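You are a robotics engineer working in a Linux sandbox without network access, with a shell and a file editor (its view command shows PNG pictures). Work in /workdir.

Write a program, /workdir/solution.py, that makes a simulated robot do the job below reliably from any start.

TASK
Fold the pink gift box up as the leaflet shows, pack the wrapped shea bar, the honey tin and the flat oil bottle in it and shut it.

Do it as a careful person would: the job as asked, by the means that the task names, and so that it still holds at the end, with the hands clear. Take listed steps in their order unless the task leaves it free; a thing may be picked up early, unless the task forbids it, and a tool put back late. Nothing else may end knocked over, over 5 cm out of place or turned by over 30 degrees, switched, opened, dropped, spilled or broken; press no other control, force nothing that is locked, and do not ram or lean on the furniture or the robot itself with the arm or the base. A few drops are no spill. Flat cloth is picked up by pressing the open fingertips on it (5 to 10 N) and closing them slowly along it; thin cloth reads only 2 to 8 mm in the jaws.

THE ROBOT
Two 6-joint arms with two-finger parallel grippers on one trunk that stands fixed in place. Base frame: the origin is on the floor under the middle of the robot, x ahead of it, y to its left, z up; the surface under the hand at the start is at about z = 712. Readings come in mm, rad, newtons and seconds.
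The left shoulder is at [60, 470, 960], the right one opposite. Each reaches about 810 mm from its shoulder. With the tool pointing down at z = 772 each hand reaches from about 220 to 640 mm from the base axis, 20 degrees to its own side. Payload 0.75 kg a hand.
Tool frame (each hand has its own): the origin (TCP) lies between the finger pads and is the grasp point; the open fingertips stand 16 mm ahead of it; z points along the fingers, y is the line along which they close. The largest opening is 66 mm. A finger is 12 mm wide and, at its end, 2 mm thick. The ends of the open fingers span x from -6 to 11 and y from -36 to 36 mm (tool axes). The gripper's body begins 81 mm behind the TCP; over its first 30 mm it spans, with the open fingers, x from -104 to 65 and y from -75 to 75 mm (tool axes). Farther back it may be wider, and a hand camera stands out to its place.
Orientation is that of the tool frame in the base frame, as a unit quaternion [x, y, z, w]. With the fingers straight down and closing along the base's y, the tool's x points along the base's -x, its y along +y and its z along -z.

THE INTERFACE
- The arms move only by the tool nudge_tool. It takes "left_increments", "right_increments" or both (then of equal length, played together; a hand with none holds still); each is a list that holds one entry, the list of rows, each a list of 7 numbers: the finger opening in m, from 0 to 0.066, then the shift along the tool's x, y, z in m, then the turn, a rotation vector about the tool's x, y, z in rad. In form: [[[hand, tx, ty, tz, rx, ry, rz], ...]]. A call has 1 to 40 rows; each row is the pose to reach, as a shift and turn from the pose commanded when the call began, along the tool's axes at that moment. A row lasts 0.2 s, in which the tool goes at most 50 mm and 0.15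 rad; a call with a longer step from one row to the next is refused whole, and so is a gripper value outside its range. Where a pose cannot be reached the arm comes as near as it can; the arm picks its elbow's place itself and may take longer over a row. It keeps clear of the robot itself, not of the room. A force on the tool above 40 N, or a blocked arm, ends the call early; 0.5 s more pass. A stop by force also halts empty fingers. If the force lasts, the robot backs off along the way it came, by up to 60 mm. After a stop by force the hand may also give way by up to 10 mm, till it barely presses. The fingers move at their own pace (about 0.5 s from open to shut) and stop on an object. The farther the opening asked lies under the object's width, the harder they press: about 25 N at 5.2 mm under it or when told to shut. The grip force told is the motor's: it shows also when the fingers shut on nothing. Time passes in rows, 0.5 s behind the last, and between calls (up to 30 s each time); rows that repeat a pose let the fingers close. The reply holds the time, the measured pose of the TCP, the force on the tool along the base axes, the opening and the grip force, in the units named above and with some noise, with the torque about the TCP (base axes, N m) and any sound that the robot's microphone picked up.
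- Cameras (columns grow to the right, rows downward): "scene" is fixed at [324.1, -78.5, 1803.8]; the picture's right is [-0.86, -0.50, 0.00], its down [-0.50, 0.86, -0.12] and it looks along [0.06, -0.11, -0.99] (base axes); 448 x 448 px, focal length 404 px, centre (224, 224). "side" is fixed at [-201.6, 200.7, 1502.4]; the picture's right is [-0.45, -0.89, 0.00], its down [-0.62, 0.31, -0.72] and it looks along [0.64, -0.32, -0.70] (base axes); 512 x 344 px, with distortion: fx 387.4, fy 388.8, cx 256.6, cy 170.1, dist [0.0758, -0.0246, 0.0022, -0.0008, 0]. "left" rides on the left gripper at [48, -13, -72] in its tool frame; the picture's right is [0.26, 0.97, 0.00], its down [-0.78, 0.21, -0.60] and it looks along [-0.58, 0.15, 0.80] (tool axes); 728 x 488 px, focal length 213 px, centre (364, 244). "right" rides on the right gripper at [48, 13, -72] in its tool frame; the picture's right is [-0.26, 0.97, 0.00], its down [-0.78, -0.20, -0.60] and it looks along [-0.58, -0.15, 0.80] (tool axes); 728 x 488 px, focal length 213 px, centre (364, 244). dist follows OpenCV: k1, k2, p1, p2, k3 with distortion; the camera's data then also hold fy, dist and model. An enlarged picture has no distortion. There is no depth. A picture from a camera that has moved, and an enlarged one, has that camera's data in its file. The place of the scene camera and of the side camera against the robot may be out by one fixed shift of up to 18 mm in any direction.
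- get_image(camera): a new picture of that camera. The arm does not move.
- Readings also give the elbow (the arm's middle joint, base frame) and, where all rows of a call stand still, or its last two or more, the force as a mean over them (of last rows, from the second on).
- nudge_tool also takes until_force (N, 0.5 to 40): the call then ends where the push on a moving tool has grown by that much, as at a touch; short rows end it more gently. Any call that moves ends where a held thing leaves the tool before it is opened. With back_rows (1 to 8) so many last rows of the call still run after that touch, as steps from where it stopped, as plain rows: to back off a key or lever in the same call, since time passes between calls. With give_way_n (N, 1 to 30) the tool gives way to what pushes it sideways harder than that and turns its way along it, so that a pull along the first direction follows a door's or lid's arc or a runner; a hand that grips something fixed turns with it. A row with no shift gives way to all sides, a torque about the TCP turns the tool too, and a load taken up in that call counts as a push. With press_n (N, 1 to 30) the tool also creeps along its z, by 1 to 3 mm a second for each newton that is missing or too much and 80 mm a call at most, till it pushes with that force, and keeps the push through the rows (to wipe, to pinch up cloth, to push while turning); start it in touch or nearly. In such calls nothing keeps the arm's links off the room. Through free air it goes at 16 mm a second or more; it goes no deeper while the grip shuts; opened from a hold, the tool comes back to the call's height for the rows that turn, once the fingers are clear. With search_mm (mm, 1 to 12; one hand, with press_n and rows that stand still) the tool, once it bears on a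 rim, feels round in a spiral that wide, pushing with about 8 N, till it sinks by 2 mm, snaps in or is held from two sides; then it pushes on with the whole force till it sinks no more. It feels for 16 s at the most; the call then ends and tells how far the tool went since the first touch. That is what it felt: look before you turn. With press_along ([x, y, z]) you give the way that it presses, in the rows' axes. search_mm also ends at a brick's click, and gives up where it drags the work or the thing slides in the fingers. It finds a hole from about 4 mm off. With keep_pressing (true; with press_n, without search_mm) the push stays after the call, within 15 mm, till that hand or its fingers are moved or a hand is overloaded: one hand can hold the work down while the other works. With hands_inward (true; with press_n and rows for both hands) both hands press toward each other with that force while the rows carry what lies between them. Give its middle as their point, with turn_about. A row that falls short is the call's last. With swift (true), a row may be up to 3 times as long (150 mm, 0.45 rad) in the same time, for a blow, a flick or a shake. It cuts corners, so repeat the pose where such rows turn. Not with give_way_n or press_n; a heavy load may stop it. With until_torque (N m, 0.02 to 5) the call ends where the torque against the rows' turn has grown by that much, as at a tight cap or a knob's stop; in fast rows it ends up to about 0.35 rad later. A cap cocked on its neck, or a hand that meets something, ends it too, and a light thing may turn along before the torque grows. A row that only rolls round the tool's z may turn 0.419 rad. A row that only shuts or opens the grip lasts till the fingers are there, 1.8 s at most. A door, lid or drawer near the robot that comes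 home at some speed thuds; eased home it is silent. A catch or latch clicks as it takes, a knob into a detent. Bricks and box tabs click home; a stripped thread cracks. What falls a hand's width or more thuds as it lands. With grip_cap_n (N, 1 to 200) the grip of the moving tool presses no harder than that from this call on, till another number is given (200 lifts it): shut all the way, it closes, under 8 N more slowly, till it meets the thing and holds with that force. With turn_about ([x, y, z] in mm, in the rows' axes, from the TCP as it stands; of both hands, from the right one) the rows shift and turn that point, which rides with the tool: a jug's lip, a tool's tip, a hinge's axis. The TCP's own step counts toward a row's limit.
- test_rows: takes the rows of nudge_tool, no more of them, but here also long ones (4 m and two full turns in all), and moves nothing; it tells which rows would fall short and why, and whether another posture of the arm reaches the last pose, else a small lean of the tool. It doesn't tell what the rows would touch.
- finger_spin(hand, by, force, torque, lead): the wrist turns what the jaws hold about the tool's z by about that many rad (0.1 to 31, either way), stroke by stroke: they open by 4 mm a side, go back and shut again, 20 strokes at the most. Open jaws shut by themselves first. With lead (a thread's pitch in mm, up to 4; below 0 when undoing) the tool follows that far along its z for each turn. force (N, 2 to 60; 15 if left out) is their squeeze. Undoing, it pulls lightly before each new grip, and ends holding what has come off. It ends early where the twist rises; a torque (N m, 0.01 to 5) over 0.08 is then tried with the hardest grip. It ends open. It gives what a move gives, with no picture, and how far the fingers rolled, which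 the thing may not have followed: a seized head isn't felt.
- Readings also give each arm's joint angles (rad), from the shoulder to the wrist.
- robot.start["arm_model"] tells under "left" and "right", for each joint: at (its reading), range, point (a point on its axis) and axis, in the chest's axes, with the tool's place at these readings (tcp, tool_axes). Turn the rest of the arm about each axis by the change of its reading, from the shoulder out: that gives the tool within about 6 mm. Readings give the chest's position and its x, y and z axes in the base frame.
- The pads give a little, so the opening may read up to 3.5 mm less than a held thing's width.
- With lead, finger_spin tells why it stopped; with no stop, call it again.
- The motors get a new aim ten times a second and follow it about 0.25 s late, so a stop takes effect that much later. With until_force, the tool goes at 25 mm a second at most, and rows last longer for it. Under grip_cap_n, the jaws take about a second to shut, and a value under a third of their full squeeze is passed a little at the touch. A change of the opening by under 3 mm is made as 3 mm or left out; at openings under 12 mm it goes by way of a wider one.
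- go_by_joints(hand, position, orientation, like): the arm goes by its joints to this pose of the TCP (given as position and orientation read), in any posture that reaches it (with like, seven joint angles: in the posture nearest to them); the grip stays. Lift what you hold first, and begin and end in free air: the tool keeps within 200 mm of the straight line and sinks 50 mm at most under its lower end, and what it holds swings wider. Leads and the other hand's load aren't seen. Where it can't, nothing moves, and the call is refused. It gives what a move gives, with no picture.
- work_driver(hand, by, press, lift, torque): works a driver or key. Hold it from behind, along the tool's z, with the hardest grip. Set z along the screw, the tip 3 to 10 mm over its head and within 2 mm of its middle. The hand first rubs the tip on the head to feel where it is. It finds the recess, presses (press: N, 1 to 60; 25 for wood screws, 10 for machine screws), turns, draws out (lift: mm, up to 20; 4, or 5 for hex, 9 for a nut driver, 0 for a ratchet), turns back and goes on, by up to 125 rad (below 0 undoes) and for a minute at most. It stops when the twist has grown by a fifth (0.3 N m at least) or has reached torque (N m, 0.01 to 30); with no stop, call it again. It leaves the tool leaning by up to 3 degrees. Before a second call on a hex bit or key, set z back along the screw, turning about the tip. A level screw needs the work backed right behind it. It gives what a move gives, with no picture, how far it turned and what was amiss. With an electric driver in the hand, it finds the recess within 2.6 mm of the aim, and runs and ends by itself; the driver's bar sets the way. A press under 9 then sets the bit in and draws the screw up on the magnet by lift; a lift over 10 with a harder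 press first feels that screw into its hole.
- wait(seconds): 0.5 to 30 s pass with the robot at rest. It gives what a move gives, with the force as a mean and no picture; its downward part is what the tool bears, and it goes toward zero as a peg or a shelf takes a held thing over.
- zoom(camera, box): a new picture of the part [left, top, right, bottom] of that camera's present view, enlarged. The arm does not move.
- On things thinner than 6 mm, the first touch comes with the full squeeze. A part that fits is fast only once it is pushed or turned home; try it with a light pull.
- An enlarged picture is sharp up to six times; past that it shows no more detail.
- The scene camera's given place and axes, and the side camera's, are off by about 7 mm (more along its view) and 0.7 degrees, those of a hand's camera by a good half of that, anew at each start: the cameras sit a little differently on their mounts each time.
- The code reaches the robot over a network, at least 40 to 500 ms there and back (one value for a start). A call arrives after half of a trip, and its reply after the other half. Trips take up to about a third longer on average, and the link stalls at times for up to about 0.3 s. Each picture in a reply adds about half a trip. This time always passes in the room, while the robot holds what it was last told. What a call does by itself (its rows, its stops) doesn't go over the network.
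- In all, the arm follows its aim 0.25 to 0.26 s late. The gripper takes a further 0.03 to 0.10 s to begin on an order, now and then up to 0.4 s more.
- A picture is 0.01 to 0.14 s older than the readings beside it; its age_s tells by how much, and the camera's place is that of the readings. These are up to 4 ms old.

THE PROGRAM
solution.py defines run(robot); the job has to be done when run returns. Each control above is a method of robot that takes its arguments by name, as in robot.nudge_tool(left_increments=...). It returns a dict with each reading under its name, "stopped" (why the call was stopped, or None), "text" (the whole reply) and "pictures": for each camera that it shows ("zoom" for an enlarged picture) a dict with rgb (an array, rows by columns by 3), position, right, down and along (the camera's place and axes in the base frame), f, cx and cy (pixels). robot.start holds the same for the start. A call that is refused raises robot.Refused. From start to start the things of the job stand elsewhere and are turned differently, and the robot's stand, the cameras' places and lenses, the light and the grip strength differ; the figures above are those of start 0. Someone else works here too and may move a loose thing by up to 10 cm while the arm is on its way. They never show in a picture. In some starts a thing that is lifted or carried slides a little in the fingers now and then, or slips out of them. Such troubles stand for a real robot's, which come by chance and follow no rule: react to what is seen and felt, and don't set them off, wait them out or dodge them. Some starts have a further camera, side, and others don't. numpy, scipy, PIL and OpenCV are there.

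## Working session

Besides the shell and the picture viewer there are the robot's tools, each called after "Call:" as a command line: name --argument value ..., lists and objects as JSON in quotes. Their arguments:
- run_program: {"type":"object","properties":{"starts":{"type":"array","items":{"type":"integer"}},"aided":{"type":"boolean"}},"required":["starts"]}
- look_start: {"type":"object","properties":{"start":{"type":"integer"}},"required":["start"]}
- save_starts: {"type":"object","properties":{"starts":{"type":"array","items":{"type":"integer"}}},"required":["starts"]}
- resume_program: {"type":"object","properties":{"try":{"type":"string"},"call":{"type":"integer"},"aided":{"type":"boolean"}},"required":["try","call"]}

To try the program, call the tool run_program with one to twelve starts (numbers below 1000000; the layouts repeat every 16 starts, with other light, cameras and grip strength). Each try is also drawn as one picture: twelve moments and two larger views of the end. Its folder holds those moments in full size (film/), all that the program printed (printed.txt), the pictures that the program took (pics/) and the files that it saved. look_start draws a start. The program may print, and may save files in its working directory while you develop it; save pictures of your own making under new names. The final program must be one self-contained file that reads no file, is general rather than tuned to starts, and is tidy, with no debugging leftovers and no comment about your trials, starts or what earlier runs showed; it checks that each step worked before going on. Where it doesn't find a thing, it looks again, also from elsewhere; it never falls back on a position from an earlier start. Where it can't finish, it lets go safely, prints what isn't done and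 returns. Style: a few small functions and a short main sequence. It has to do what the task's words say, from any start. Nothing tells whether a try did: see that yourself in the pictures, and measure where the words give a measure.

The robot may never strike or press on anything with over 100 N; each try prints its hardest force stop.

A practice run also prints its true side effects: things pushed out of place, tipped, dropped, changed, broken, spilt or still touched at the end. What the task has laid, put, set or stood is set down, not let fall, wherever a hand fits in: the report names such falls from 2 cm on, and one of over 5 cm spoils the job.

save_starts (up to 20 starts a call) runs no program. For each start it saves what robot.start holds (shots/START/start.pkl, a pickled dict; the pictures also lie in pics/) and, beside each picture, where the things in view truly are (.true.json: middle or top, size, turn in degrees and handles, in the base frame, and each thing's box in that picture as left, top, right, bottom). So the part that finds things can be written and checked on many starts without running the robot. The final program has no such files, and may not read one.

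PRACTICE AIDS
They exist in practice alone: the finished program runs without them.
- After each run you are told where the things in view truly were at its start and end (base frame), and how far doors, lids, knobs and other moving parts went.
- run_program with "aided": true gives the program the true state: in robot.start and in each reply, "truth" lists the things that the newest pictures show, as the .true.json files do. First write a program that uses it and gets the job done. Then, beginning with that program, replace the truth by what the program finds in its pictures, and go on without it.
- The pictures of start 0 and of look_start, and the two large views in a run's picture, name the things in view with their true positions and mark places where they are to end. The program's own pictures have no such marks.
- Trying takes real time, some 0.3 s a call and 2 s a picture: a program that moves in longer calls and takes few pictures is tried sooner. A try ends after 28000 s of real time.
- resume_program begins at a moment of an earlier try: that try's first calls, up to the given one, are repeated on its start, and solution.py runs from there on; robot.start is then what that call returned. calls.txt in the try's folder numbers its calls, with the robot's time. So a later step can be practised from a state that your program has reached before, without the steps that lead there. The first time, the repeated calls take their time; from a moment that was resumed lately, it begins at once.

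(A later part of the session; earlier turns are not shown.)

View /tmp/m.png

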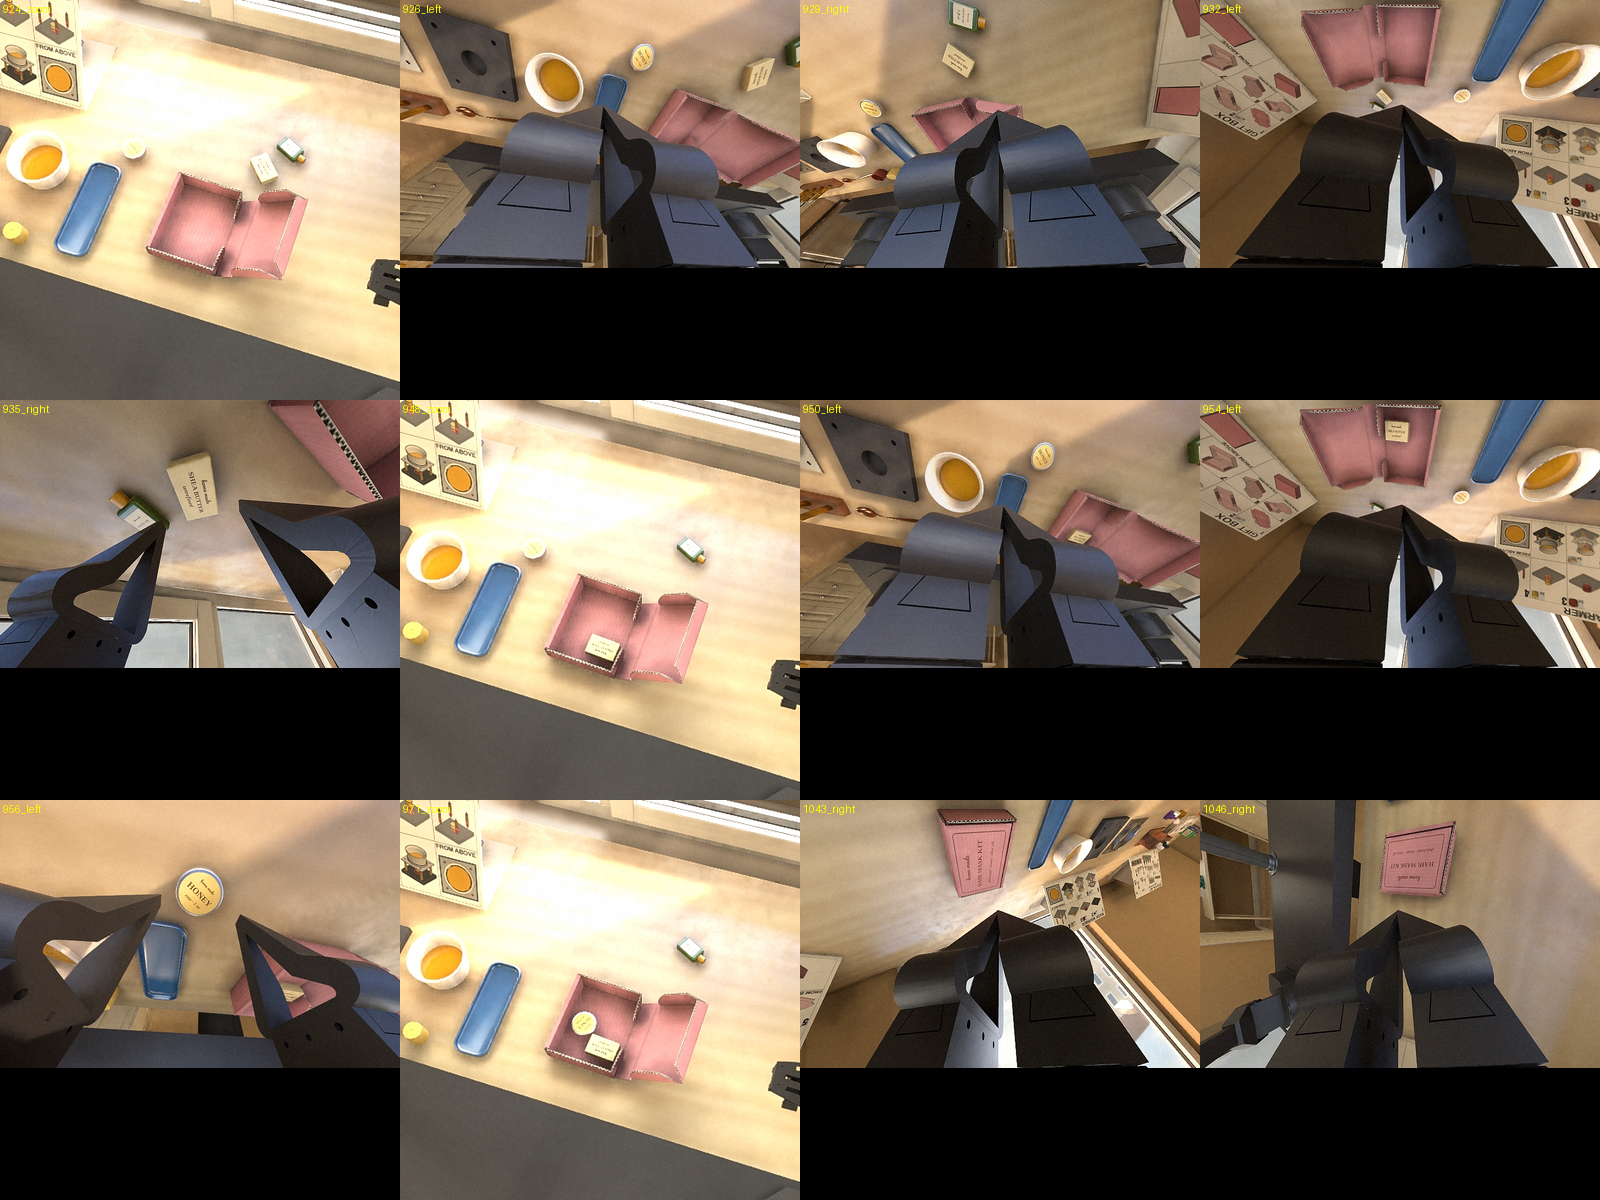

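Call:
run_program --starts '[149,150,151,152,153,154,155,156,157,158]'

```text
start 149: the program ran to its end; ended at 2301 s after 955 calls; force stops 0; side effects: none; picture: runs/121_start149/film.png
truly, at the start (base frame, mm): pink gift box middle [469.0, -172.0, 713.0], turned -174.0 degrees; wrapped shea bar middle [427.0, 109.0, 722.0], turned 54.0 degrees; pink gift box inside top [469.0, -173.0, 715.0], turned -174.0 degrees; honey tin middle [339.0, 54.0, 722.0], turned -173.0 degrees; flat oil bottle middle [513.0, 140.0, 721.0], turned 146.0 degrees; pink gift box right side middle [359.0, -183.0, 713.0], turned to 0.0 degrees (shut 90.0, open 0.0); pink gift box right back ear middle [369.0, -278.0, 713.0], turned to 0.0 degrees (shut 90.0, open 0.0); pink gift box right front ear middle [349.0, -87.0, 713.0], turned to -0.0 degrees (shut 90.0, open 0.0); pink gift box back wall middle [479.0, -267.0, 713.0], turned to -0.0 degrees (shut 90.0, open 0.0); pink gift box front wall middle [459.0, -77.0, 713.0], turned to -0.0 degrees (shut 90.0, open 0.0); pink gift box wall top middle [456.0, -49.0, 713.0], turned to -0.0 degrees (shut 90.0, open 0.0); pink gift box inner wall middle [453.0, -23.0, 713.0], turned to 0.0 degrees (shut 90.0, open 0.0); pink gift box right lid wing middle [389.0, -371.0, 713.0], turned to 0.0 degrees (shut 90.0, open 0.0); pink gift box lid middle [489.0, -357.0, 713.0], turned to -0.0 degrees (shut 90.0, open 0.0); pink gift box left side middle [579.0, -160.0, 713.0], turned to 0.0 degrees (shut 90.0, open 0.0); pink gift box left back ear middle [589.0, -255.0, 713.0], turned to 0.0 degrees (shut 90.0, open 0.0)
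truly, at the end (base frame, mm): pink gift box middle [372.0, -6.0, 713.0], turned 178.0 degrees; wrapped shea bar middle [331.0, -31.0, 725.0], turned 89.0 degrees; pink gift box inside top [372.0, -8.0, 715.0], turned 178.0 degrees; honey tin middle [370.0, 21.0, 725.0], turned -171.0 degrees; flat oil bottle middle [413.0, -31.0, 724.0], turned -1.0 degrees; beeswax candle middle [246.0, 385.0, 732.0], turned 0.0 degrees; red candle cup middle [246.0, 465.0, 727.0], turned 0.0 degrees; white bowl middle [406.0, 400.0, 744.0], turned 0.0 degrees; blue dish middle [346.0, 270.0, 719.0], turned 0.0 degrees; copper spoon middle [246.0, 608.0, 720.0], turned 90.0 degrees; warmer base middle [396.0, 590.0, 722.0], turned -90.0 degrees; leaflet middle [547.0, -614.0, 845.0], turned -171.0 degrees; pink gift box right back ear middle [310.0, -72.0, 738.0], turned to 89.4 degrees (shut 90.0, open 0.0); pink gift box back wall middle [370.0, -78.0, 738.0], turned to 87.4 degrees (shut 90.0, open 0.0); pink gift box wall top middle [374.0, 63.0, 762.0], turned to 85.8 degrees (shut 90.0, open 0.0); pink gift box right front ear middle [317.0, 64.0, 738.0], turned to 89.6 degrees (shut 90.0, open 0.0)
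truly, parts that move: pink gift box right side turns from 90 (shut) to 0 (open) degrees: 0 at the start, 0 to 145.1 on the way, 89.4 at the end; pink gift box right back ear turns from 90 (shut) to 0 (open) degrees: 0 at the start, -24.4 to 150.8 on the way, 89.4 at the end; pink gift box right front ear turns from 90 (shut) to 0 (open) degrees: -0 at the start, -24.4 to 153.5 on the way, 89.6 at the end; pink gift box back wall turns from 90 (shut) to 0 (open) degrees: -0 at the start, -3.3 to 90.6 on the way, 87.4 at the end; pink gift box front wall turns from 90 (shut) to 0 (open) degrees: -0 at the start, -0.6 to 90.6 on the way, 89.4 at the end; pink gift box wall top turns from 90 (shut) to 0 (open) degrees: -0 at the start, -0.3 to 89 on the way, 85.8 at the end; pink gift box inner wall turns from 90 (shut) to 0 (open) degrees: 0 at the start, 0 to 125.7 on the way, 93.3 at the end; pink gift box right lid wing turns from 90 (shut) to 0 (open) degrees: 0 at the start, 0 to 163 on the way, 89.6 at the end
The box is folded, packed and shut.

start 150: the program ran to its end; ended at 2515 s after 963 calls; force stops 0; side effects: none; picture: runs/121_start150/film.png
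truly, at the start (base frame, mm): pink gift box middle [352.0, -36.0, 713.0], turned 141.0 degrees; wrapped shea bar middle [418.0, 197.0, 722.0], turned -70.0 degrees; pink gift box inside top [351.0, -37.0, 715.0], turned 141.0 degrees; honey tin middle [323.0, 207.0, 722.0], turned 21.0 degrees; flat oil bottle middle [604.0, 98.0, 721.0], turned 26.0 degrees; pink gift box back wall middle [292.0, -111.0, 713.0], turned to -0.0 degrees (shut 90.0, open 0.0); pink gift box left back ear middle [379.0, -179.0, 713.0], turned to 0.0 degrees (shut 90.0, open 0.0); pink gift box left side middle [439.0, -105.0, 713.0], turned to -0.0 degrees (shut 90.0, open 0.0); pink gift box lid middle [236.0, -181.0, 713.0], turned to -0.0 degrees (shut 90.0, open 0.0); pink gift box right back ear middle [207.0, -41.0, 713.0], turned to 0.0 degrees (shut 90.0, open 0.0); pink gift box right side middle [266.0, 33.0, 713.0], turned to 0.0 degrees (shut 90.0, open 0.0); pink gift box front wall middle [412.0, 39.0, 713.0], turned to -0.0 degrees (shut 90.0, open 0.0); pink gift box left lid wing middle [312.0, -246.0, 713.0], turned to 0.0 degrees (shut 90.0, open 0.0); pink gift box left front ear middle [499.0, -29.0, 713.0], turned to -0.0 degrees (shut 90.0, open 0.0); pink gift box wall top middle [429.0, 60.0, 713.0], turned to -0.0 degrees (shut 90.0, open 0.0); pink gift box right lid wing middle [156.0, -121.0, 713.0], turned to 0.0 degrees (shut 90.0, open 0.0)
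truly, at the end (base frame, mm): pink gift box middle [372.0, 0.0, 713.0], turned 178.0 degrees; wrapped shea bar middle [329.0, -27.0, 725.0], turned 89.0 degrees; pink gift box inside top [372.0, -2.0, 715.0], turned 178.0 degrees; honey tin middle [369.0, 27.0, 725.0], turned 14.0 degrees; flat oil bottle middle [413.0, -26.0, 724.0], turned -2.0 degrees; beeswax candle middle [296.0, 435.0, 732.0], turned 0.0 degrees; red candle cup middle [296.0, 515.0, 727.0], turned 0.0 degrees; blue dish middle [396.0, 320.0, 719.0], turned 0.0 degrees; white bowl middle [456.0, 450.0, 744.0], turned 0.0 degrees; leaflet middle [527.0, -548.0, 845.0], turned -164.0 degrees; copper spoon middle [296.0, 658.0, 720.0], turned 90.0 degrees; warmer base middle [446.0, 640.0, 722.0], turned -90.0 degrees; pink gift box right back ear middle [310.0, -67.0, 738.0], turned to 89.4 degrees (shut 90.0, open 0.0); pink gift box back wall middle [370.0, -73.0, 738.0], turned to 87.3 degrees (shut 90.0, open 0.0); pink gift box wall top middle [374.0, 68.0, 762.0], turned to 86.3 degrees (shut 90.0, open 0.0); pink gift box right front ear middle [317.0, 70.0, 738.0], turned to 89.6 degrees (shut 90.0, open 0.0)
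truly, parts that move: pink gift box back wall turns from 90 (shut) to 0 (open) degrees: -0 at the start, -3 to 90.6 on the way, 87.3 at the end; pink gift box left back ear turns from 90 (shut) to 0 (open) degrees: 0 at the start, -14.3 to 151.6 on the way, 89.4 at the end; pink gift box left side turns from 90 (shut) to 0 (open) degrees: -0 at the start, -0 to 142 on the way, 89.3 at the end; pink gift box lid turns from 90 (shut) to 0 (open) degrees: -0 at the start, -1.4 to 91.6 on the way, 91.6 at the end; pink gift box right back ear turns from 90 (shut) to 0 (open) degrees: 0 at the start, -21.9 to 150.6 on the way, 89.4 at the end; pink gift box right side turns from 90 (shut) to 0 (open) degrees: 0 at the start, 0 to 144.2 on the way, 89.3 at the end; pink gift box front wall turns from 90 (shut) to 0 (open) degrees: -0 at the start, -0.7 to 90.6 on the way, 89.4 at the end; pink gift box left lid wing turns from 90 (shut) to 0 (open) degrees: 0 at the start, 0 to 160 on the way, 89.1 at the end
Trouble packing the gifts: the wrapped shea bar has slipped from the fingers
Trouble packing the gifts: the honey tin has slipped from the fingers
The box is folded, packed and shut.

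start 151: the program ran to its end; ended at 2120 s after 908 calls; force stops 0; side effects: none; picture: runs/121_start151/film.png
truly, at the start (base frame, mm): pink gift box middle [376.0, -154.0, 713.0], turned 150.0 degrees; wrapped shea bar middle [459.0, 73.0, 722.0], turned -83.0 degrees; pink gift box inside top [376.0, -156.0, 715.0], turned 150.0 degrees; honey tin middle [310.0, 98.0, 722.0], turned -124.0 degrees; flat oil bottle middle [548.0, 136.0, 721.0], turned 79.0 degrees; pink gift box back wall middle [328.0, -237.0, 713.0], turned to -0.0 degrees (shut 90.0, open 0.0); pink gift box left side middle [472.0, -210.0, 713.0], turned to 0.0 degrees (shut 90.0, open 0.0); pink gift box front wall middle [425.0, -72.0, 713.0], turned to -0.0 degrees (shut 90.0, open 0.0); pink gift box right side middle [281.0, -99.0, 713.0], turned to 0.0 degrees (shut 90.0, open 0.0); pink gift box left back ear middle [424.0, -292.0, 713.0], turned to 0.0 degrees (shut 90.0, open 0.0); pink gift box right back ear middle [233.0, -181.0, 713.0], turned to 0.0 degrees (shut 90.0, open 0.0); pink gift box wall top middle [438.0, -48.0, 713.0], turned to -0.0 degrees (shut 90.0, open 0.0); pink gift box left front ear middle [521.0, -126.0, 713.0], turned to -0.0 degrees (shut 90.0, open 0.0); pink gift box lid middle [283.0, -315.0, 713.0], turned to -0.0 degrees (shut 90.0, open 0.0); pink gift box right front ear middle [330.0, -15.0, 713.0], turned to -0.0 degrees (shut 90.0, open 0.0); pink gift box inner wall middle [452.0, -25.0, 713.0], turned to 0.0 degrees (shut 90.0, open 0.0)
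truly, at the end (base frame, mm): pink gift box middle [376.0, -9.0, 713.0], turned 177.0 degrees; wrapped shea bar middle [332.0, -32.0, 725.0], turned -94.0 degrees; pink gift box inside top [376.0, -10.0, 715.0], turned 177.0 degrees; honey tin middle [376.0, 20.0, 725.0], turned -63.0 degrees; flat oil bottle middle [417.0, -33.0, 724.0], turned -3.0 degrees; beeswax candle middle [246.0, 335.0, 732.0], turned 0.0 degrees; red candle cup middle [246.0, 415.0, 727.0], turned 0.0 degrees; white bowl middle [406.0, 350.0, 744.0], turned 0.0 degrees; copper spoon middle [246.0, 558.0, 720.0], turned 90.0 degrees; warmer base middle [396.0, 540.0, 722.0], turned -90.0 degrees; blue dish middle [346.0, 220.0, 719.0], turned 0.0 degrees; leaflet middle [422.0, -653.0, 845.0], turned -169.0 degrees; pink gift box right back ear middle [312.0, -73.0, 738.0], turned to 89.4 degrees (shut 90.0, open 0.0); pink gift box back wall middle [371.0, -81.0, 738.0], turned to 87.3 degrees (shut 90.0, open 0.0); pink gift box right front ear middle [322.0, 63.0, 738.0], turned to 89.6 degrees (shut 90.0, open 0.0); pink gift box wall top middle [380.0, 60.0, 762.0], turned to 87.0 degrees (shut 90.0, open 0.0)
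truly, parts that move: pink gift box back wall turns from 90 (shut) to 0 (open) degrees: -0 at the start, -4 to 90.6 on the way, 87.3 at the end; pink gift box left side turns from 90 (shut) to 0 (open) degrees: 0 at the start, 0 to 141.5 on the way, 89.3 at the end; pink gift box front wall turns from 90 (shut) to 0 (open) degrees: -0 at the start, -0.2 to 90.6 on the way, 89.4 at the end; pink gift box right side turns from 90 (shut) to 0 (open) degrees: 0 at the start, 0 to 145.3 on the way, 89.3 at the end; pink gift box left back ear turns from 90 (shut) to 0 (open) degrees: 0 at the start, -14.5 to 151.8 on the way, 89.4 at the end; pink gift box right back ear turns from 90 (shut) to 0 (open) degrees: 0 at the start, -25.1 to 150.7 on the way, 89.4 at the end; pink gift box wall top turns from 90 (shut) to 0 (open) degrees: -0 at the start, -0.3 to 90.1 on the way, 87 at the end; pink gift box left front ear turns from 90 (shut) to 0 (open) degrees: -0 at the start, -14.5 to 154.3 on the way, 89.6 at the end
The box is folded, packed and shut.

start 152: the program ran to its end; ended at 2244 s after 932 calls; force stops 0; side effects: none; picture: runs/121_start152/film.png
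truly, at the start (base frame, mm): pink gift box middle [322.0, -179.0, 713.0], turned -87.0 degrees; wrapped shea bar middle [472.0, 17.0, 722.0], turned 130.0 degrees; pink gift box inside top [324.0, -179.0, 715.0], turned -87.0 degrees; honey tin middle [606.0, 204.0, 722.0], turned 92.0 degrees; flat oil bottle middle [327.0, 31.0, 721.0], turned 132.0 degrees; pink gift box right back ear middle [422.0, -285.0, 713.0], turned to 0.0 degrees (shut 90.0, open 0.0); pink gift box back wall middle [418.0, -175.0, 713.0], turned to -0.0 degrees (shut 90.0, open 0.0); pink gift box left side middle [317.0, -69.0, 713.0], turned to 0.0 degrees (shut 90.0, open 0.0); pink gift box right side middle [327.0, -290.0, 713.0], turned to 0.0 degrees (shut 90.0, open 0.0); pink gift box left back ear middle [412.0, -64.0, 713.0], turned to 0.0 degrees (shut 90.0, open 0.0); pink gift box right lid wing middle [516.0, -270.0, 713.0], turned to 0.0 degrees (shut 90.0, open 0.0); pink gift box lid middle [508.0, -170.0, 713.0], turned to 0.0 degrees (shut 90.0, open 0.0); pink gift box left front ear middle [219.0, -73.0, 713.0], turned to -0.0 degrees (shut 90.0, open 0.0); blue dish middle [346.0, 270.0, 719.0], turned 0.0 degrees; pink gift box right front ear middle [230.0, -294.0, 713.0], turned to -0.0 degrees (shut 90.0, open 0.0); pink gift box front wall middle [226.0, -184.0, 713.0], turned to -0.0 degrees (shut 90.0, open 0.0)
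truly, at the end (base frame, mm): pink gift box middle [371.0, -17.0, 713.0], turned 179.0 degrees; wrapped shea bar middle [330.0, -49.0, 725.0], turned -91.0 degrees; pink gift box inside top [371.0, -19.0, 715.0], turned 179.0 degrees; honey tin middle [368.0, 11.0, 725.0], turned 62.0 degrees; flat oil bottle middle [414.0, -42.0, 724.0], turned 179.0 degrees; beeswax candle middle [246.0, 385.0, 732.0], turned 0.0 degrees; red candle cup middle [246.0, 465.0, 727.0], turned 0.0 degrees; white bowl middle [406.0, 400.0, 744.0], turned 0.0 degrees; blue dish middle [346.0, 270.0, 719.0], turned 0.0 degrees; leaflet middle [505.0, -539.0, 845.0], turned -163.0 degrees; copper spoon middle [246.0, 608.0, 720.0], turned 90.0 degrees; warmer base middle [396.0, 590.0, 722.0], turned -90.0 degrees; pink gift box right back ear middle [310.0, -84.0, 738.0], turned to 89.4 degrees (shut 90.0, open 0.0); pink gift box back wall middle [370.0, -90.0, 738.0], turned to 87.3 degrees (shut 90.0, open 0.0); pink gift box wall top middle [372.0, 52.0, 762.0], turned to 86.2 degrees (shut 90.0, open 0.0); pink gift box right front ear middle [315.0, 52.0, 738.0], turned to 89.6 degrees (shut 90.0, open 0.0)
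truly, parts that move: pink gift box right back ear turns from 90 (shut) to 0 (open) degrees: 0 at the start, -27.4 to 151.3 on the way, 89.4 at the end; pink gift box back wall turns from 90 (shut) to 0 (open) degrees: -0 at the start, -4.2 to 90.6 on the way, 87.3 at the end; pink gift box left side turns from 90 (shut) to 0 (open) degrees: 0 at the start, 0 to 142.2 on the way, 89.3 at the end; pink gift box right side turns from 90 (shut) to 0 (open) degrees: 0 at the start, 0 to 146.1 on the way, 89.3 at the end; pink gift box left back ear turns from 90 (shut) to 0 (open) degrees: 0 at the start, -16.7 to 152.7 on the way, 89.4 at the end; pink gift box right lid wing turns from 90 (shut) to 0 (open) degrees: 0 at the start, 0 to 159.5 on the way, 87.7 at the end; pink gift box lid turns from 90 (shut) to 0 (open) degrees: 0 at the start, -1.8 to 91.9 on the way, 91.9 at the end; pink gift box left front ear turns from 90 (shut) to 0 (open) degrees: -0 at the start, -16.7 to 152.1 on the way, 89.6 at the end
Trouble making room for the blank: the wrapped shea bar is not in the fingers
The box is folded, packed and shut.

start 153: the program ran to its end; ended at 2408 s after 924 calls; force stops 0; side effects: none; picture: runs/121_start153/film.png
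truly, at the start (base frame, mm): pink gift box middle [328.0, -71.0, 713.0], turned 154.0 degrees; wrapped shea bar middle [330.0, 143.0, 722.0], turned -8.0 degrees; pink gift box inside top [327.0, -72.0, 715.0], turned 154.0 degrees; honey tin middle [547.0, -70.0, 722.0], turned -81.0 degrees; flat oil bottle middle [590.0, 99.0, 721.0], turned -30.0 degrees; pink gift box left back ear middle [386.0, -205.0, 713.0], turned to 0.0 degrees (shut 90.0, open 0.0); pink gift box left side middle [428.0, -119.0, 713.0], turned to 0.0 degrees (shut 90.0, open 0.0); pink gift box back wall middle [286.0, -157.0, 713.0], turned to -0.0 degrees (shut 90.0, open 0.0); pink gift box left lid wing middle [336.0, -285.0, 713.0], turned to 0.0 degrees (shut 90.0, open 0.0); pink gift box lid middle [247.0, -239.0, 713.0], turned to 0.0 degrees (shut 90.0, open 0.0); pink gift box left front ear middle [470.0, -31.0, 713.0], turned to -0.0 degrees (shut 90.0, open 0.0); pink gift box front wall middle [370.0, 15.0, 713.0], turned to -0.0 degrees (shut 90.0, open 0.0); pink gift box right front ear middle [271.0, 65.0, 713.0], turned to -0.0 degrees (shut 90.0, open 0.0); pink gift box inner wall middle [393.0, 64.0, 713.0], turned to 0.0 degrees (shut 90.0, open 0.0); pink gift box wall top middle [382.0, 40.0, 713.0], turned to -0.0 degrees (shut 90.0, open 0.0); blue dish middle [346.0, 220.0, 719.0], turned 0.0 degrees
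truly, at the end (base frame, mm): pink gift box middle [374.0, -6.0, 713.0], turned -180.0 degrees; wrapped shea bar middle [333.0, -34.0, 725.0], turned 92.0 degrees; pink gift box inside top [374.0, -8.0, 715.0], turned -180.0 degrees; honey tin middle [369.0, 16.0, 725.0], turned -32.0 degrees; flat oil bottle middle [414.0, -32.0, 724.0], turned -1.0 degrees; beeswax candle middle [246.0, 335.0, 732.0], turned 0.0 degrees; red candle cup middle [246.0, 415.0, 727.0], turned 0.0 degrees; white bowl middle [406.0, 350.0, 744.0], turned 0.0 degrees; copper spoon middle [246.0, 558.0, 720.0], turned 90.0 degrees; warmer base middle [396.0, 540.0, 722.0], turned -90.0 degrees; blue dish middle [346.0, 220.0, 719.0], turned 0.0 degrees; pink gift box right back ear middle [314.0, -75.0, 738.0], turned to 89.4 degrees (shut 90.0, open 0.0); pink gift box back wall middle [374.0, -79.0, 738.0], turned to 87.4 degrees (shut 90.0, open 0.0); pink gift box wall top middle [373.0, 62.0, 762.0], turned to 86.0 degrees (shut 90.0, open 0.0); pink gift box right front ear middle [316.0, 62.0, 738.0], turned to 89.6 degrees (shut 90.0, open 0.0); leaflet middle [563.0, -649.0, 845.0], turned -166.0 degrees
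truly, parts that move: pink gift box left back ear turns from 90 (shut) to 0 (open) degrees: 0 at the start, -12.6 to 149.6 on the way, 89.4 at the end; pink gift box left side turns from 90 (shut) to 0 (open) degrees: 0 at the start, 0 to 142.2 on the way, 89.4 at the end; pink gift box back wall turns from 90 (shut) to 0 (open) degrees: -0 at the start, -1.1 to 90.6 on the way, 87.4 at the end; pink gift box left lid wing turns from 90 (shut) to 0 (open) degrees: 0 at the start, 0 to 164.6 on the way, 90.9 at the end; pink gift box lid turns from 90 (shut) to 0 (open) degrees: 0 at the start, -0.5 to 93.2 on the way, 93.2 at the end; pink gift box left front ear turns from 90 (shut) to 0 (open) degrees: -0 at the start, -12.3 to 153.1 on the way, 89.6 at the end; pink gift box front wall turns from 90 (shut) to 0 (open) degrees: -0 at the start, -0.6 to 90.6 on the way, 89.4 at the end; pink gift box right front ear turns from 90 (shut) to 0 (open) degrees: -0 at the start, -25.3 to 151.2 on the way, 89.6 at the end
The box is folded, packed and shut.

start 154: the program ran to its end; ended at 2409 s after 967 calls; force stops 0; side effects: none; picture: runs/121_start154/film.png
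truly, at the start (base frame, mm): pink gift box middle [428.0, -141.0, 713.0], turned -144.0 degrees; wrapped shea bar middle [380.0, 120.0, 722.0], turned -75.0 degrees; pink gift box inside top [429.0, -142.0, 715.0], turned -144.0 degrees; honey tin middle [233.0, 59.0, 722.0], turned 44.0 degrees; flat oil bottle middle [577.0, 61.0, 721.0], turned 98.0 degrees; pink gift box front wall middle [372.0, -63.0, 713.0], turned to -0.0 degrees (shut 90.0, open 0.0); pink gift box right side middle [339.0, -206.0, 713.0], turned to 0.0 degrees (shut 90.0, open 0.0); pink gift box wall top middle [356.0, -41.0, 713.0], turned to -0.0 degrees (shut 90.0, open 0.0); pink gift box right front ear middle [282.0, -127.0, 713.0], turned to -0.0 degrees (shut 90.0, open 0.0); pink gift box back wall middle [484.0, -219.0, 713.0], turned to -0.0 degrees (shut 90.0, open 0.0); pink gift box inner wall middle [340.0, -19.0, 713.0], turned to 0.0 degrees (shut 90.0, open 0.0); blue dish middle [346.0, 220.0, 719.0], turned 0.0 degrees; pink gift box left side middle [518.0, -76.0, 713.0], turned to 0.0 degrees (shut 90.0, open 0.0); pink gift box right back ear middle [395.0, -283.0, 713.0], turned to 0.0 degrees (shut 90.0, open 0.0); pink gift box left front ear middle [461.0, 3.0, 713.0], turned to -0.0 degrees (shut 90.0, open 0.0); pink gift box left back ear middle [574.0, -154.0, 713.0], turned to 0.0 degrees (shut 90.0, open 0.0)
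truly, at the end (base frame, mm): pink gift box middle [375.0, -7.0, 713.0], turned -180.0 degrees; wrapped shea bar middle [332.0, -36.0, 725.0], turned 91.0 degrees; pink gift box inside top [375.0, -9.0, 715.0], turned -180.0 degrees; honey tin middle [371.0, 19.0, 725.0], turned 146.0 degrees; flat oil bottle middle [417.0, -30.0, 724.0], turned 0.0 degrees; beeswax candle middle [246.0, 335.0, 732.0], turned 0.0 degrees; red candle cup middle [246.0, 415.0, 727.0], turned 0.0 degrees; white bowl middle [406.0, 350.0, 744.0], turned 0.0 degrees; copper spoon middle [246.0, 558.0, 720.0], turned 90.0 degrees; warmer base middle [396.0, 540.0, 722.0], turned -90.0 degrees; blue dish middle [346.0, 220.0, 719.0], turned 0.0 degrees; leaflet middle [532.0, -649.0, 845.0], turned -158.0 degrees; pink gift box right back ear middle [316.0, -76.0, 738.0], turned to 89.4 degrees (shut 90.0, open 0.0); pink gift box back wall middle [376.0, -80.0, 738.0], turned to 87.2 degrees (shut 90.0, open 0.0); pink gift box wall top middle [375.0, 61.0, 762.0], turned to 86.5 degrees (shut 90.0, open 0.0); pink gift box right front ear middle [317.0, 61.0, 738.0], turned to 89.6 degrees (shut 90.0, open 0.0)
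truly, parts that move: pink gift box front wall turns from 90 (shut) to 0 (open) degrees: -0 at the start, -0.6 to 90.5 on the way, 89.4 at the end; pink gift box right side turns from 90 (shut) to 0 (open) degrees: 0 at the start, 0 to 145.9 on the way, 89.2 at the end; pink gift box wall top turns from 90 (shut) to 0 (open) degrees: -0 at the start, -0.3 to 89.8 on the way, 86.5 at the end; pink gift box right front ear turns from 90 (shut) to 0 (open) degrees: -0 at the start, -26.6 to 154.9 on the way, 89.6 at the end; pink gift box back wall turns from 90 (shut) to 0 (open) degrees: -0 at the start, -5 to 90.6 on the way, 87.2 at the end; pink gift box inner wall turns from 90 (shut) to 0 (open) degrees: 0 at the start, 0 to 129.4 on the way, 92.6 at the end; pink gift box left side turns from 90 (shut) to 0 (open) degrees: 0 at the start, 0 to 142.1 on the way, 89.2 at the end; pink gift box right back ear turns from 90 (shut) to 0 (open) degrees: 0 at the start, -26.5 to 151.7 on the way, 89.4 at the end
The box is folded, packed and shut.

start 155: the program ran to its end; ended at 2389 s after 962 calls; force stops 0; side effects: none; picture: runs/121_start155/film.png
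truly, at the start (base frame, mm): pink gift box middle [337.0, -211.0, 713.0], turned -33.0 degrees; wrapped shea bar middle [250.0, 22.0, 722.0], turned 174.0 degrees; pink gift box inside top [338.0, -210.0, 715.0], turned -33.0 degrees; honey tin middle [364.0, 112.0, 722.0], turned 56.0 degrees; flat oil bottle middle [506.0, 66.0, 721.0], turned 43.0 degrees; blue dish middle [346.0, 220.0, 719.0], turned 0.0 degrees; pink gift box left lid wing middle [356.0, 2.0, 713.0], turned to 0.0 degrees (shut 90.0, open 0.0); pink gift box lid flap middle [485.0, 18.0, 713.0], turned to 0.0 degrees (shut 90.0, open 0.0); pink gift box right side middle [430.0, -271.0, 713.0], turned to 0.0 degrees (shut 90.0, open 0.0); pink gift box front wall middle [285.0, -291.0, 713.0], turned to -0.0 degrees (shut 90.0, open 0.0); white bowl middle [406.0, 350.0, 744.0], turned 0.0 degrees; pink gift box back wall middle [389.0, -131.0, 713.0], turned to -0.0 degrees (shut 90.0, open 0.0); pink gift box wall top middle [270.0, -314.0, 713.0], turned to -0.0 degrees (shut 90.0, open 0.0); pink gift box right front ear middle [377.0, -353.0, 713.0], turned to -0.0 degrees (shut 90.0, open 0.0); pink gift box left side middle [244.0, -151.0, 713.0], turned to 0.0 degrees (shut 90.0, open 0.0); pink gift box right back ear middle [482.0, -191.0, 713.0], turned to 0.0 degrees (shut 90.0, open 0.0)
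truly, at the end (base frame, mm): pink gift box middle [379.0, -14.0, 713.0], turned 176.0 degrees; wrapped shea bar middle [334.0, -38.0, 725.0], turned -94.0 degrees; pink gift box inside top [379.0, -16.0, 715.0], turned 176.0 degrees; honey tin middle [377.0, 16.0, 725.0], turned 112.0 degrees; flat oil bottle middle [418.0, -42.0, 724.0], turned -8.0 degrees; beeswax candle middle [246.0, 335.0, 732.0], turned 0.0 degrees; red candle cup middle [246.0, 415.0, 727.0], turned 0.0 degrees; white bowl middle [406.0, 350.0, 744.0], turned 0.0 degrees; copper spoon middle [246.0, 558.0, 720.0], turned 90.0 degrees; warmer base middle [396.0, 540.0, 722.0], turned -90.0 degrees; blue dish middle [346.0, 220.0, 719.0], turned 0.0 degrees; leaflet middle [528.0, -619.0, 845.0], turned 180.0 degrees; pink gift box right back ear middle [315.0, -78.0, 738.0], turned to 89.8 degrees (shut 90.0, open 0.0); pink gift box back wall middle [375.0, -85.0, 738.0], turned to 90.3 degrees (shut 90.0, open 0.0); pink gift box right front ear middle [326.0, 58.0, 738.0], turned to 89.6 degrees (shut 90.0, open 0.0); pink gift box wall top middle [384.0, 54.0, 762.0], turned to 85.9 degrees (shut 90.0, open 0.0)
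truly, parts that move: pink gift box left lid wing turns from 90 (shut) to 0 (open) degrees: 0 at the start, 0 to 161.7 on the way, 89.5 at the end; pink gift box lid flap turns from 90 (shut) to 0 (open) degrees: 0 at the start, -13.9 to 136.8 on the way, 88 at the end; pink gift box right side turns from 90 (shut) to 0 (open) degrees: 0 at the start, 0 to 145.8 on the way, 89.4 at the end; pink gift box front wall turns from 90 (shut) to 0 (open) degrees: -0 at the start, -0.3 to 90.6 on the way, 89.4 at the end; pink gift box back wall turns from 90 (shut) to 0 (open) degrees: -0 at the start, -1.7 to 90.6 on the way, 90.3 at the end; pink gift box wall top turns from 90 (shut) to 0 (open) degrees: -0 at the start, -0.3 to 89.3 on the way, 85.9 at the end; pink gift box right front ear turns from 90 (shut) to 0 (open) degrees: -0 at the start, -26.6 to 153.6 on the way, 89.6 at the end; pink gift box left side turns from 90 (shut) to 0 (open) degrees: 0 at the start, 0 to 143.2 on the way, 89.4 at the end
The box is folded, packed and shut.

start 156: the program ran to its end; ended at 2250 s after 930 calls; force stops 0; side effects: none; picture: runs/121_start156/film.png
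truly, at the start (base frame, mm): pink gift box middle [285.0, -49.0, 713.0], turned 142.0 degrees; wrapped shea bar middle [629.0, 103.0, 722.0], turned 57.0 degrees; pink gift box inside top [284.0, -51.0, 715.0], turned 142.0 degrees; honey tin middle [326.0, 203.0, 722.0], turned -168.0 degrees; flat oil bottle middle [518.0, 197.0, 721.0], turned -112.0 degrees; pink gift box left side middle [372.0, -118.0, 713.0], turned to -0.0 degrees (shut 90.0, open 0.0); blue dish middle [346.0, 320.0, 719.0], turned 0.0 degrees; pink gift box left front ear middle [433.0, -41.0, 713.0], turned to -0.0 degrees (shut 90.0, open 0.0); pink gift box left back ear middle [313.0, -193.0, 713.0], turned to 0.0 degrees (shut 90.0, open 0.0); pink gift box front wall middle [345.0, 26.0, 713.0], turned to -0.0 degrees (shut 90.0, open 0.0); pink gift box wall top middle [362.0, 47.0, 713.0], turned to -0.0 degrees (shut 90.0, open 0.0); white bowl middle [406.0, 450.0, 744.0], turned 0.0 degrees; pink gift box back wall middle [226.0, -124.0, 713.0], turned to -0.0 degrees (shut 90.0, open 0.0); pink gift box inner wall middle [379.0, 68.0, 713.0], turned to -0.0 degrees (shut 90.0, open 0.0); beeswax candle middle [246.0, 435.0, 732.0], turned 0.0 degrees; pink gift box right front ear middle [259.0, 96.0, 713.0], turned to -0.0 degrees (shut 90.0, open 0.0)
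truly, at the end (base frame, mm): pink gift box middle [392.0, -17.0, 713.0], turned -180.0 degrees; wrapped shea bar middle [352.0, -46.0, 725.0], turned 91.0 degrees; pink gift box inside top [392.0, -19.0, 715.0], turned -180.0 degrees; honey tin middle [391.0, 9.0, 725.0], turned -117.0 degrees; flat oil bottle middle [436.0, -45.0, 724.0], turned -180.0 degrees; beeswax candle middle [246.0, 435.0, 732.0], turned 0.0 degrees; red candle cup middle [246.0, 515.0, 727.0], turned 0.0 degrees; white bowl middle [406.0, 450.0, 744.0], turned 0.0 degrees; blue dish middle [346.0, 320.0, 719.0], turned 0.0 degrees; leaflet middle [560.0, -543.0, 845.0], turned -164.0 degrees; warmer base middle [396.0, 640.0, 722.0], turned -90.0 degrees; copper spoon middle [246.0, 658.0, 720.0], turned 90.0 degrees; pink gift box right back ear middle [332.0, -85.0, 738.0], turned to 89.4 degrees (shut 90.0, open 0.0); pink gift box back wall middle [392.0, -90.0, 738.0], turned to 87.3 degrees (shut 90.0, open 0.0); pink gift box wall top middle [392.0, 52.0, 762.0], turned to 85.8 degrees (shut 90.0, open 0.0); pink gift box right front ear middle [334.0, 51.0, 738.0], turned to 89.6 degrees (shut 90.0, open 0.0)
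truly, parts that move: pink gift box left side turns from 90 (shut) to 0 (open) degrees: -0 at the start, -0 to 141.3 on the way, 89.4 at the end; pink gift box left front ear turns from 90 (shut) to 0 (open) degrees: -0 at the start, -14.1 to 150.7 on the way, 89.6 at the end; pink gift box left back ear turns from 90 (shut) to 0 (open) degrees: 0 at the start, -14.1 to 151.3 on the way, 89.4 at the end; pink gift box front wall turns from 90 (shut) to 0 (open) degrees: -0 at the start, -0.1 to 90.6 on the way, 89.4 at the end; pink gift box wall top turns from 90 (shut) to 0 (open) degrees: -0 at the start, -0.3 to 89.6 on the way, 85.8 at the end; pink gift box back wall turns from 90 (shut) to 0 (open) degrees: -0 at the start, -6.6 to 90.5 on the way, 87.3 at the end; pink gift box inner wall turns from 90 (shut) to 0 (open) degrees: -0 at the start, -0 to 133.6 on the way, 93.3 at the end; pink gift box right front ear turns from 90 (shut) to 0 (open) degrees: -0 at the start, -27.9 to 151.6 on the way, 89.6 at the end
The box is folded, packed and shut.

start 157: the program ran to its end; ended at 2518 s after 973 calls; force stops 0; side effects: none; picture: runs/121_start157/film.png
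truly, at the start (base frame, mm): pink gift box middle [337.0, -132.0, 713.0], turned -147.0 degrees; wrapped shea bar middle [593.0, 91.0, 722.0], turned -87.0 degrees; pink gift box inside top [338.0, -134.0, 715.0], turned -147.0 degrees; honey tin middle [468.0, 29.0, 722.0], turned 45.0 degrees; flat oil bottle middle [499.0, 124.0, 721.0], turned 51.0 degrees; pink gift box back wall middle [389.0, -213.0, 713.0], turned to -0.0 degrees (shut 90.0, open 0.0); pink gift box right side middle [244.0, -192.0, 713.0], turned to 0.0 degrees (shut 90.0, open 0.0); pink gift box front wall middle [285.0, -52.0, 713.0], turned to -0.0 degrees (shut 90.0, open 0.0); pink gift box right back ear middle [295.0, -272.0, 713.0], turned to 0.0 degrees (shut 90.0, open 0.0); pink gift box left side middle [430.0, -72.0, 713.0], turned to 0.0 degrees (shut 90.0, open 0.0); pink gift box wall top middle [270.0, -29.0, 713.0], turned to -0.0 degrees (shut 90.0, open 0.0); pink gift box right front ear middle [191.0, -110.0, 713.0], turned to -0.0 degrees (shut 90.0, open 0.0); pink gift box left back ear middle [481.0, -153.0, 713.0], turned to 0.0 degrees (shut 90.0, open 0.0); pink gift box inner wall middle [256.0, -6.0, 713.0], turned to 0.0 degrees (shut 90.0, open 0.0); pink gift box left front ear middle [377.0, 9.0, 713.0], turned to -0.0 degrees (shut 90.0, open 0.0); pink gift box lid middle [438.0, -289.0, 713.0], turned to -0.0 degrees (shut 90.0, open 0.0)
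truly, at the end (base frame, mm): pink gift box middle [381.0, -7.0, 713.0], turned 178.0 degrees; wrapped shea bar middle [339.0, -34.0, 725.0], turned -89.0 degrees; pink gift box inside top [381.0, -9.0, 715.0], turned 178.0 degrees; honey tin middle [377.0, 19.0, 725.0], turned 36.0 degrees; flat oil bottle middle [421.0, -34.0, 724.0], turned 178.0 degrees; beeswax candle middle [296.0, 385.0, 732.0], turned 0.0 degrees; red candle cup middle [296.0, 465.0, 727.0], turned 0.0 degrees; white bowl middle [456.0, 400.0, 744.0], turned 0.0 degrees; blue dish middle [396.0, 270.0, 719.0], turned 0.0 degrees; leaflet middle [523.0, -592.0, 845.0], turned -163.0 degrees; warmer base middle [446.0, 590.0, 722.0], turned -90.0 degrees; pink gift box right back ear middle [319.0, -73.0, 738.0], turned to 89.4 degrees (shut 90.0, open 0.0); pink gift box back wall middle [379.0, -80.0, 738.0], turned to 87.3 degrees (shut 90.0, open 0.0); pink gift box wall top middle [383.0, 62.0, 762.0], turned to 86.0 degrees (shut 90.0, open 0.0); pink gift box right front ear middle [326.0, 64.0, 738.0], turned to 89.6 degrees (shut 90.0, open 0.0)
truly, parts that move: pink gift box back wall turns from 90 (shut) to 0 (open) degrees: -0 at the start, -2.1 to 90.6 on the way, 87.3 at the end; pink gift box right side turns from 90 (shut) to 0 (open) degrees: 0 at the start, 0 to 146.8 on the way, 89.4 at the end; pink gift box front wall turns from 90 (shut) to 0 (open) degrees: -0 at the start, -0.4 to 90.6 on the way, 89.4 at the end; pink gift box right back ear turns from 90 (shut) to 0 (open) degrees: 0 at the start, -27.9 to 150.8 on the way, 89.4 at the end; pink gift box left side turns from 90 (shut) to 0 (open) degrees: 0 at the start, 0 to 141 on the way, 89.4 at the end; pink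 gift box wall top turns from 90 (shut) to 0 (open) degrees: -0 at the start, -0.3 to 89.5 on the way, 86 at the end; pink gift box right front ear turns from 90 (shut) to 0 (open) degrees: -0 at the start, -27.9 to 151.3 on the way, 89.6 at the end; pink gift box left back ear turns from 90 (shut) to 0 (open) degrees: 0 at the start, -13.5 to 152.7 on the way, 89.4 at the end
The box is folded, packed and shut.

start 158: the program ran to its end; ended at 2349 s after 956 calls; force stops 0; side effects: none; picture: runs/121_start158/film.png
truly, at the start (base frame, mm): pink gift box middle [375.0, -56.0, 713.0], turned 153.0 degrees; wrapped shea bar middle [595.0, 45.0, 722.0], turned 18.0 degrees; pink gift box inside top [374.0, -57.0, 715.0], turned 153.0 degrees; honey tin middle [291.0, 159.0, 722.0], turned -103.0 degrees; flat oil bottle middle [553.0, 188.0, 721.0], turned 66.0 degrees; pink gift box left back ear middle [430.0, -191.0, 713.0], turned to 0.0 degrees (shut 90.0, open 0.0); pink gift box back wall middle [331.0, -141.0, 713.0], turned to -0.0 degrees (shut 90.0, open 0.0); pink gift box left side middle [473.0, -106.0, 713.0], turned to 0.0 degrees (shut 90.0, open 0.0); pink gift box left lid wing middle [378.0, -270.0, 713.0], turned to 0.0 degrees (shut 90.0, open 0.0); pink gift box lid middle [290.0, -222.0, 713.0], turned to -0.0 degrees (shut 90.0, open 0.0); pink gift box front wall middle [419.0, 29.0, 713.0], turned to -0.0 degrees (shut 90.0, open 0.0); pink gift box left front ear middle [518.0, -20.0, 713.0], turned to -0.0 degrees (shut 90.0, open 0.0); pink gift box right back ear middle [233.0, -90.0, 713.0], turned to 0.0 degrees (shut 90.0, open 0.0); pink gift box right side middle [277.0, -5.0, 713.0], turned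 to 0.0 degrees (shut 90.0, open 0.0); pink gift box wall top middle [431.0, 54.0, 713.0], turned to -0.0 degrees (shut 90.0, open 0.0); pink gift box right lid wing middle [200.0, -179.0, 713.0], turned to 0.0 degrees (shut 90.0, open 0.0)
truly, at the end (base frame, mm): pink gift box middle [373.0, -5.0, 713.0], turned 180.0 degrees; wrapped shea bar middle [334.0, -30.0, 725.0], turned -90.0 degrees; pink gift box inside top [373.0, -7.0, 715.0], turned 180.0 degrees; honey tin middle [369.0, 23.0, 725.0], turned -42.0 degrees; flat oil bottle middle [414.0, -28.0, 724.0], turned -1.0 degrees; beeswax candle middle [246.0, 385.0, 732.0], turned 0.0 degrees; red candle cup middle [246.0, 465.0, 727.0], turned 0.0 degrees; white bowl middle [406.0, 400.0, 744.0], turned 0.0 degrees; blue dish middle [346.0, 270.0, 719.0], turned 0.0 degrees; copper spoon middle [246.0, 608.0, 720.0], turned 90.0 degrees; warmer base middle [396.0, 590.0, 722.0], turned -90.0 degrees; leaflet middle [520.0, -620.0, 845.0], turned -167.0 degrees; pink gift box right back ear middle [313.0, -73.0, 738.0], turned to 89.4 degrees (shut 90.0, open 0.0); pink gift box back wall middle [373.0, -78.0, 738.0], turned to 87.3 degrees (shut 90.0, open 0.0); pink gift box wall top middle [373.0, 63.0, 762.0], turned to 86.3 degrees (shut 90.0, open 0.0); pink gift box right front ear middle [315.0, 63.0, 738.0], turned to 89.6 degrees (shut 90.0, open 0.0)
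truly, parts that move: pink gift box left back ear turns from 90 (shut) to 0 (open) degrees: 0 at the start, -20 to 151.6 on the way, 89.4 at the end; pink gift box back wall turns from 90 (shut) to 0 (open) degrees: -0 at the start, -2.7 to 90.6 on the way, 87.3 at the end; pink gift box left side turns from 90 (shut) to 0 (open) degrees: 0 at the start, 0 to 143.4 on the way, 89.3 at the end; pink gift box left lid wing turns from 90 (shut) to 0 (open) degrees: 0 at the start, 0 to 161.4 on the way, 90.3 at the end; pink gift box lid turns from 90 (shut) to 0 (open) degrees: -0 at the start, -1.9 to 91.9 on the way, 91.9 at the end; pink gift box front wall turns from 90 (shut) to 0 (open) degrees: -0 at the start, -0.6 to 90.5 on the way, 89.4 at the end; pink gift box left front ear turns from 90 (shut) to 0 (open) degrees: -0 at the start, -20 to 155.3 on the way, 89.6 at the end; pink gift box right back ear turns from 90 (shut) to 0 (open) degrees: 0 at the start, -22.7 to 150.1 on the way, 89.4 at the end
Trouble making room for the blank: the honey tin has slipped from the fingers
The box is folded, packed and shut.
```

```bash
cd /workdir && cmp solution.py runs/121_start149/solution.py && cmp solution.py <(cat src/*.py) && echo same; cat dev/ends.py; python3 dev/ends.py 121; grep -nE "open\(|truth|\.save|imwrite|pickle|json|start [0-9]|trial|debug" solution.py; grep -n "^import\|^from" solution.py; wc -l solution.py; tail -5 solution.py
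```

```text
same
import sys,glob,os,json
import numpy as np
from PIL import Image, ImageDraw
run=sys.argv[1]
dirs=sorted(glob.glob(f'runs/{run}_start*'))
tiles=[]
for d in dirs:
    ps=sorted(glob.glob(d+'/pics/*_right.png'),key=lambda p:int(os.path.basename(p).split('_')[0]))[-2:]
    for p in ps:
        im=Image.open(p).convert('RGB'); a=np.asarray(im).astype(float)+8
        red=np.log(a[...,0]/a[...,1]); blue=np.log(a[...,2]/a[...,1])
        m=(np.minimum(red+blue,1.3*red)>0.2)&(a[...,0]>80)
        m[300:]=0
        ys,xs=np.nonzero(m); cx,cy=np.median(xs),np.median(ys)
        t=im.crop((int(cx-130),int(cy-90),int(cx+130),int(cy+90))).resize((390,270),Image.LANCZOS)
        ImageDraw.Draw(t).text((3,3),d.split('_')[-1]+' '+os.path.basename(p),fill=(255,255,0))
        tiles.append(t)
cols=4
W=Image.new('RGB',(390*cols,270*((len(tiles)+cols-1)//cols)))
for i,t in enumerate(tiles): W.paste(t,(390*(i%cols),270*(i//cols)))
W.save('/tmp/m.png')
8:from contextlib import suppress
9:from itertools import compress, islice, product
11:import cv2
12:import numpy as np
13:from scipy.ndimage import map_coordinates
14:from scipy.spatial.transform import Rotation
1649 solution.py
        if not attempt(rig, step, what):
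            print("Not done: " + ", ".join(what for _, what in STEPS[done:]))
            return
    rig.park(*rig.arms)
    print("The box is folded, packed and shut.")
```

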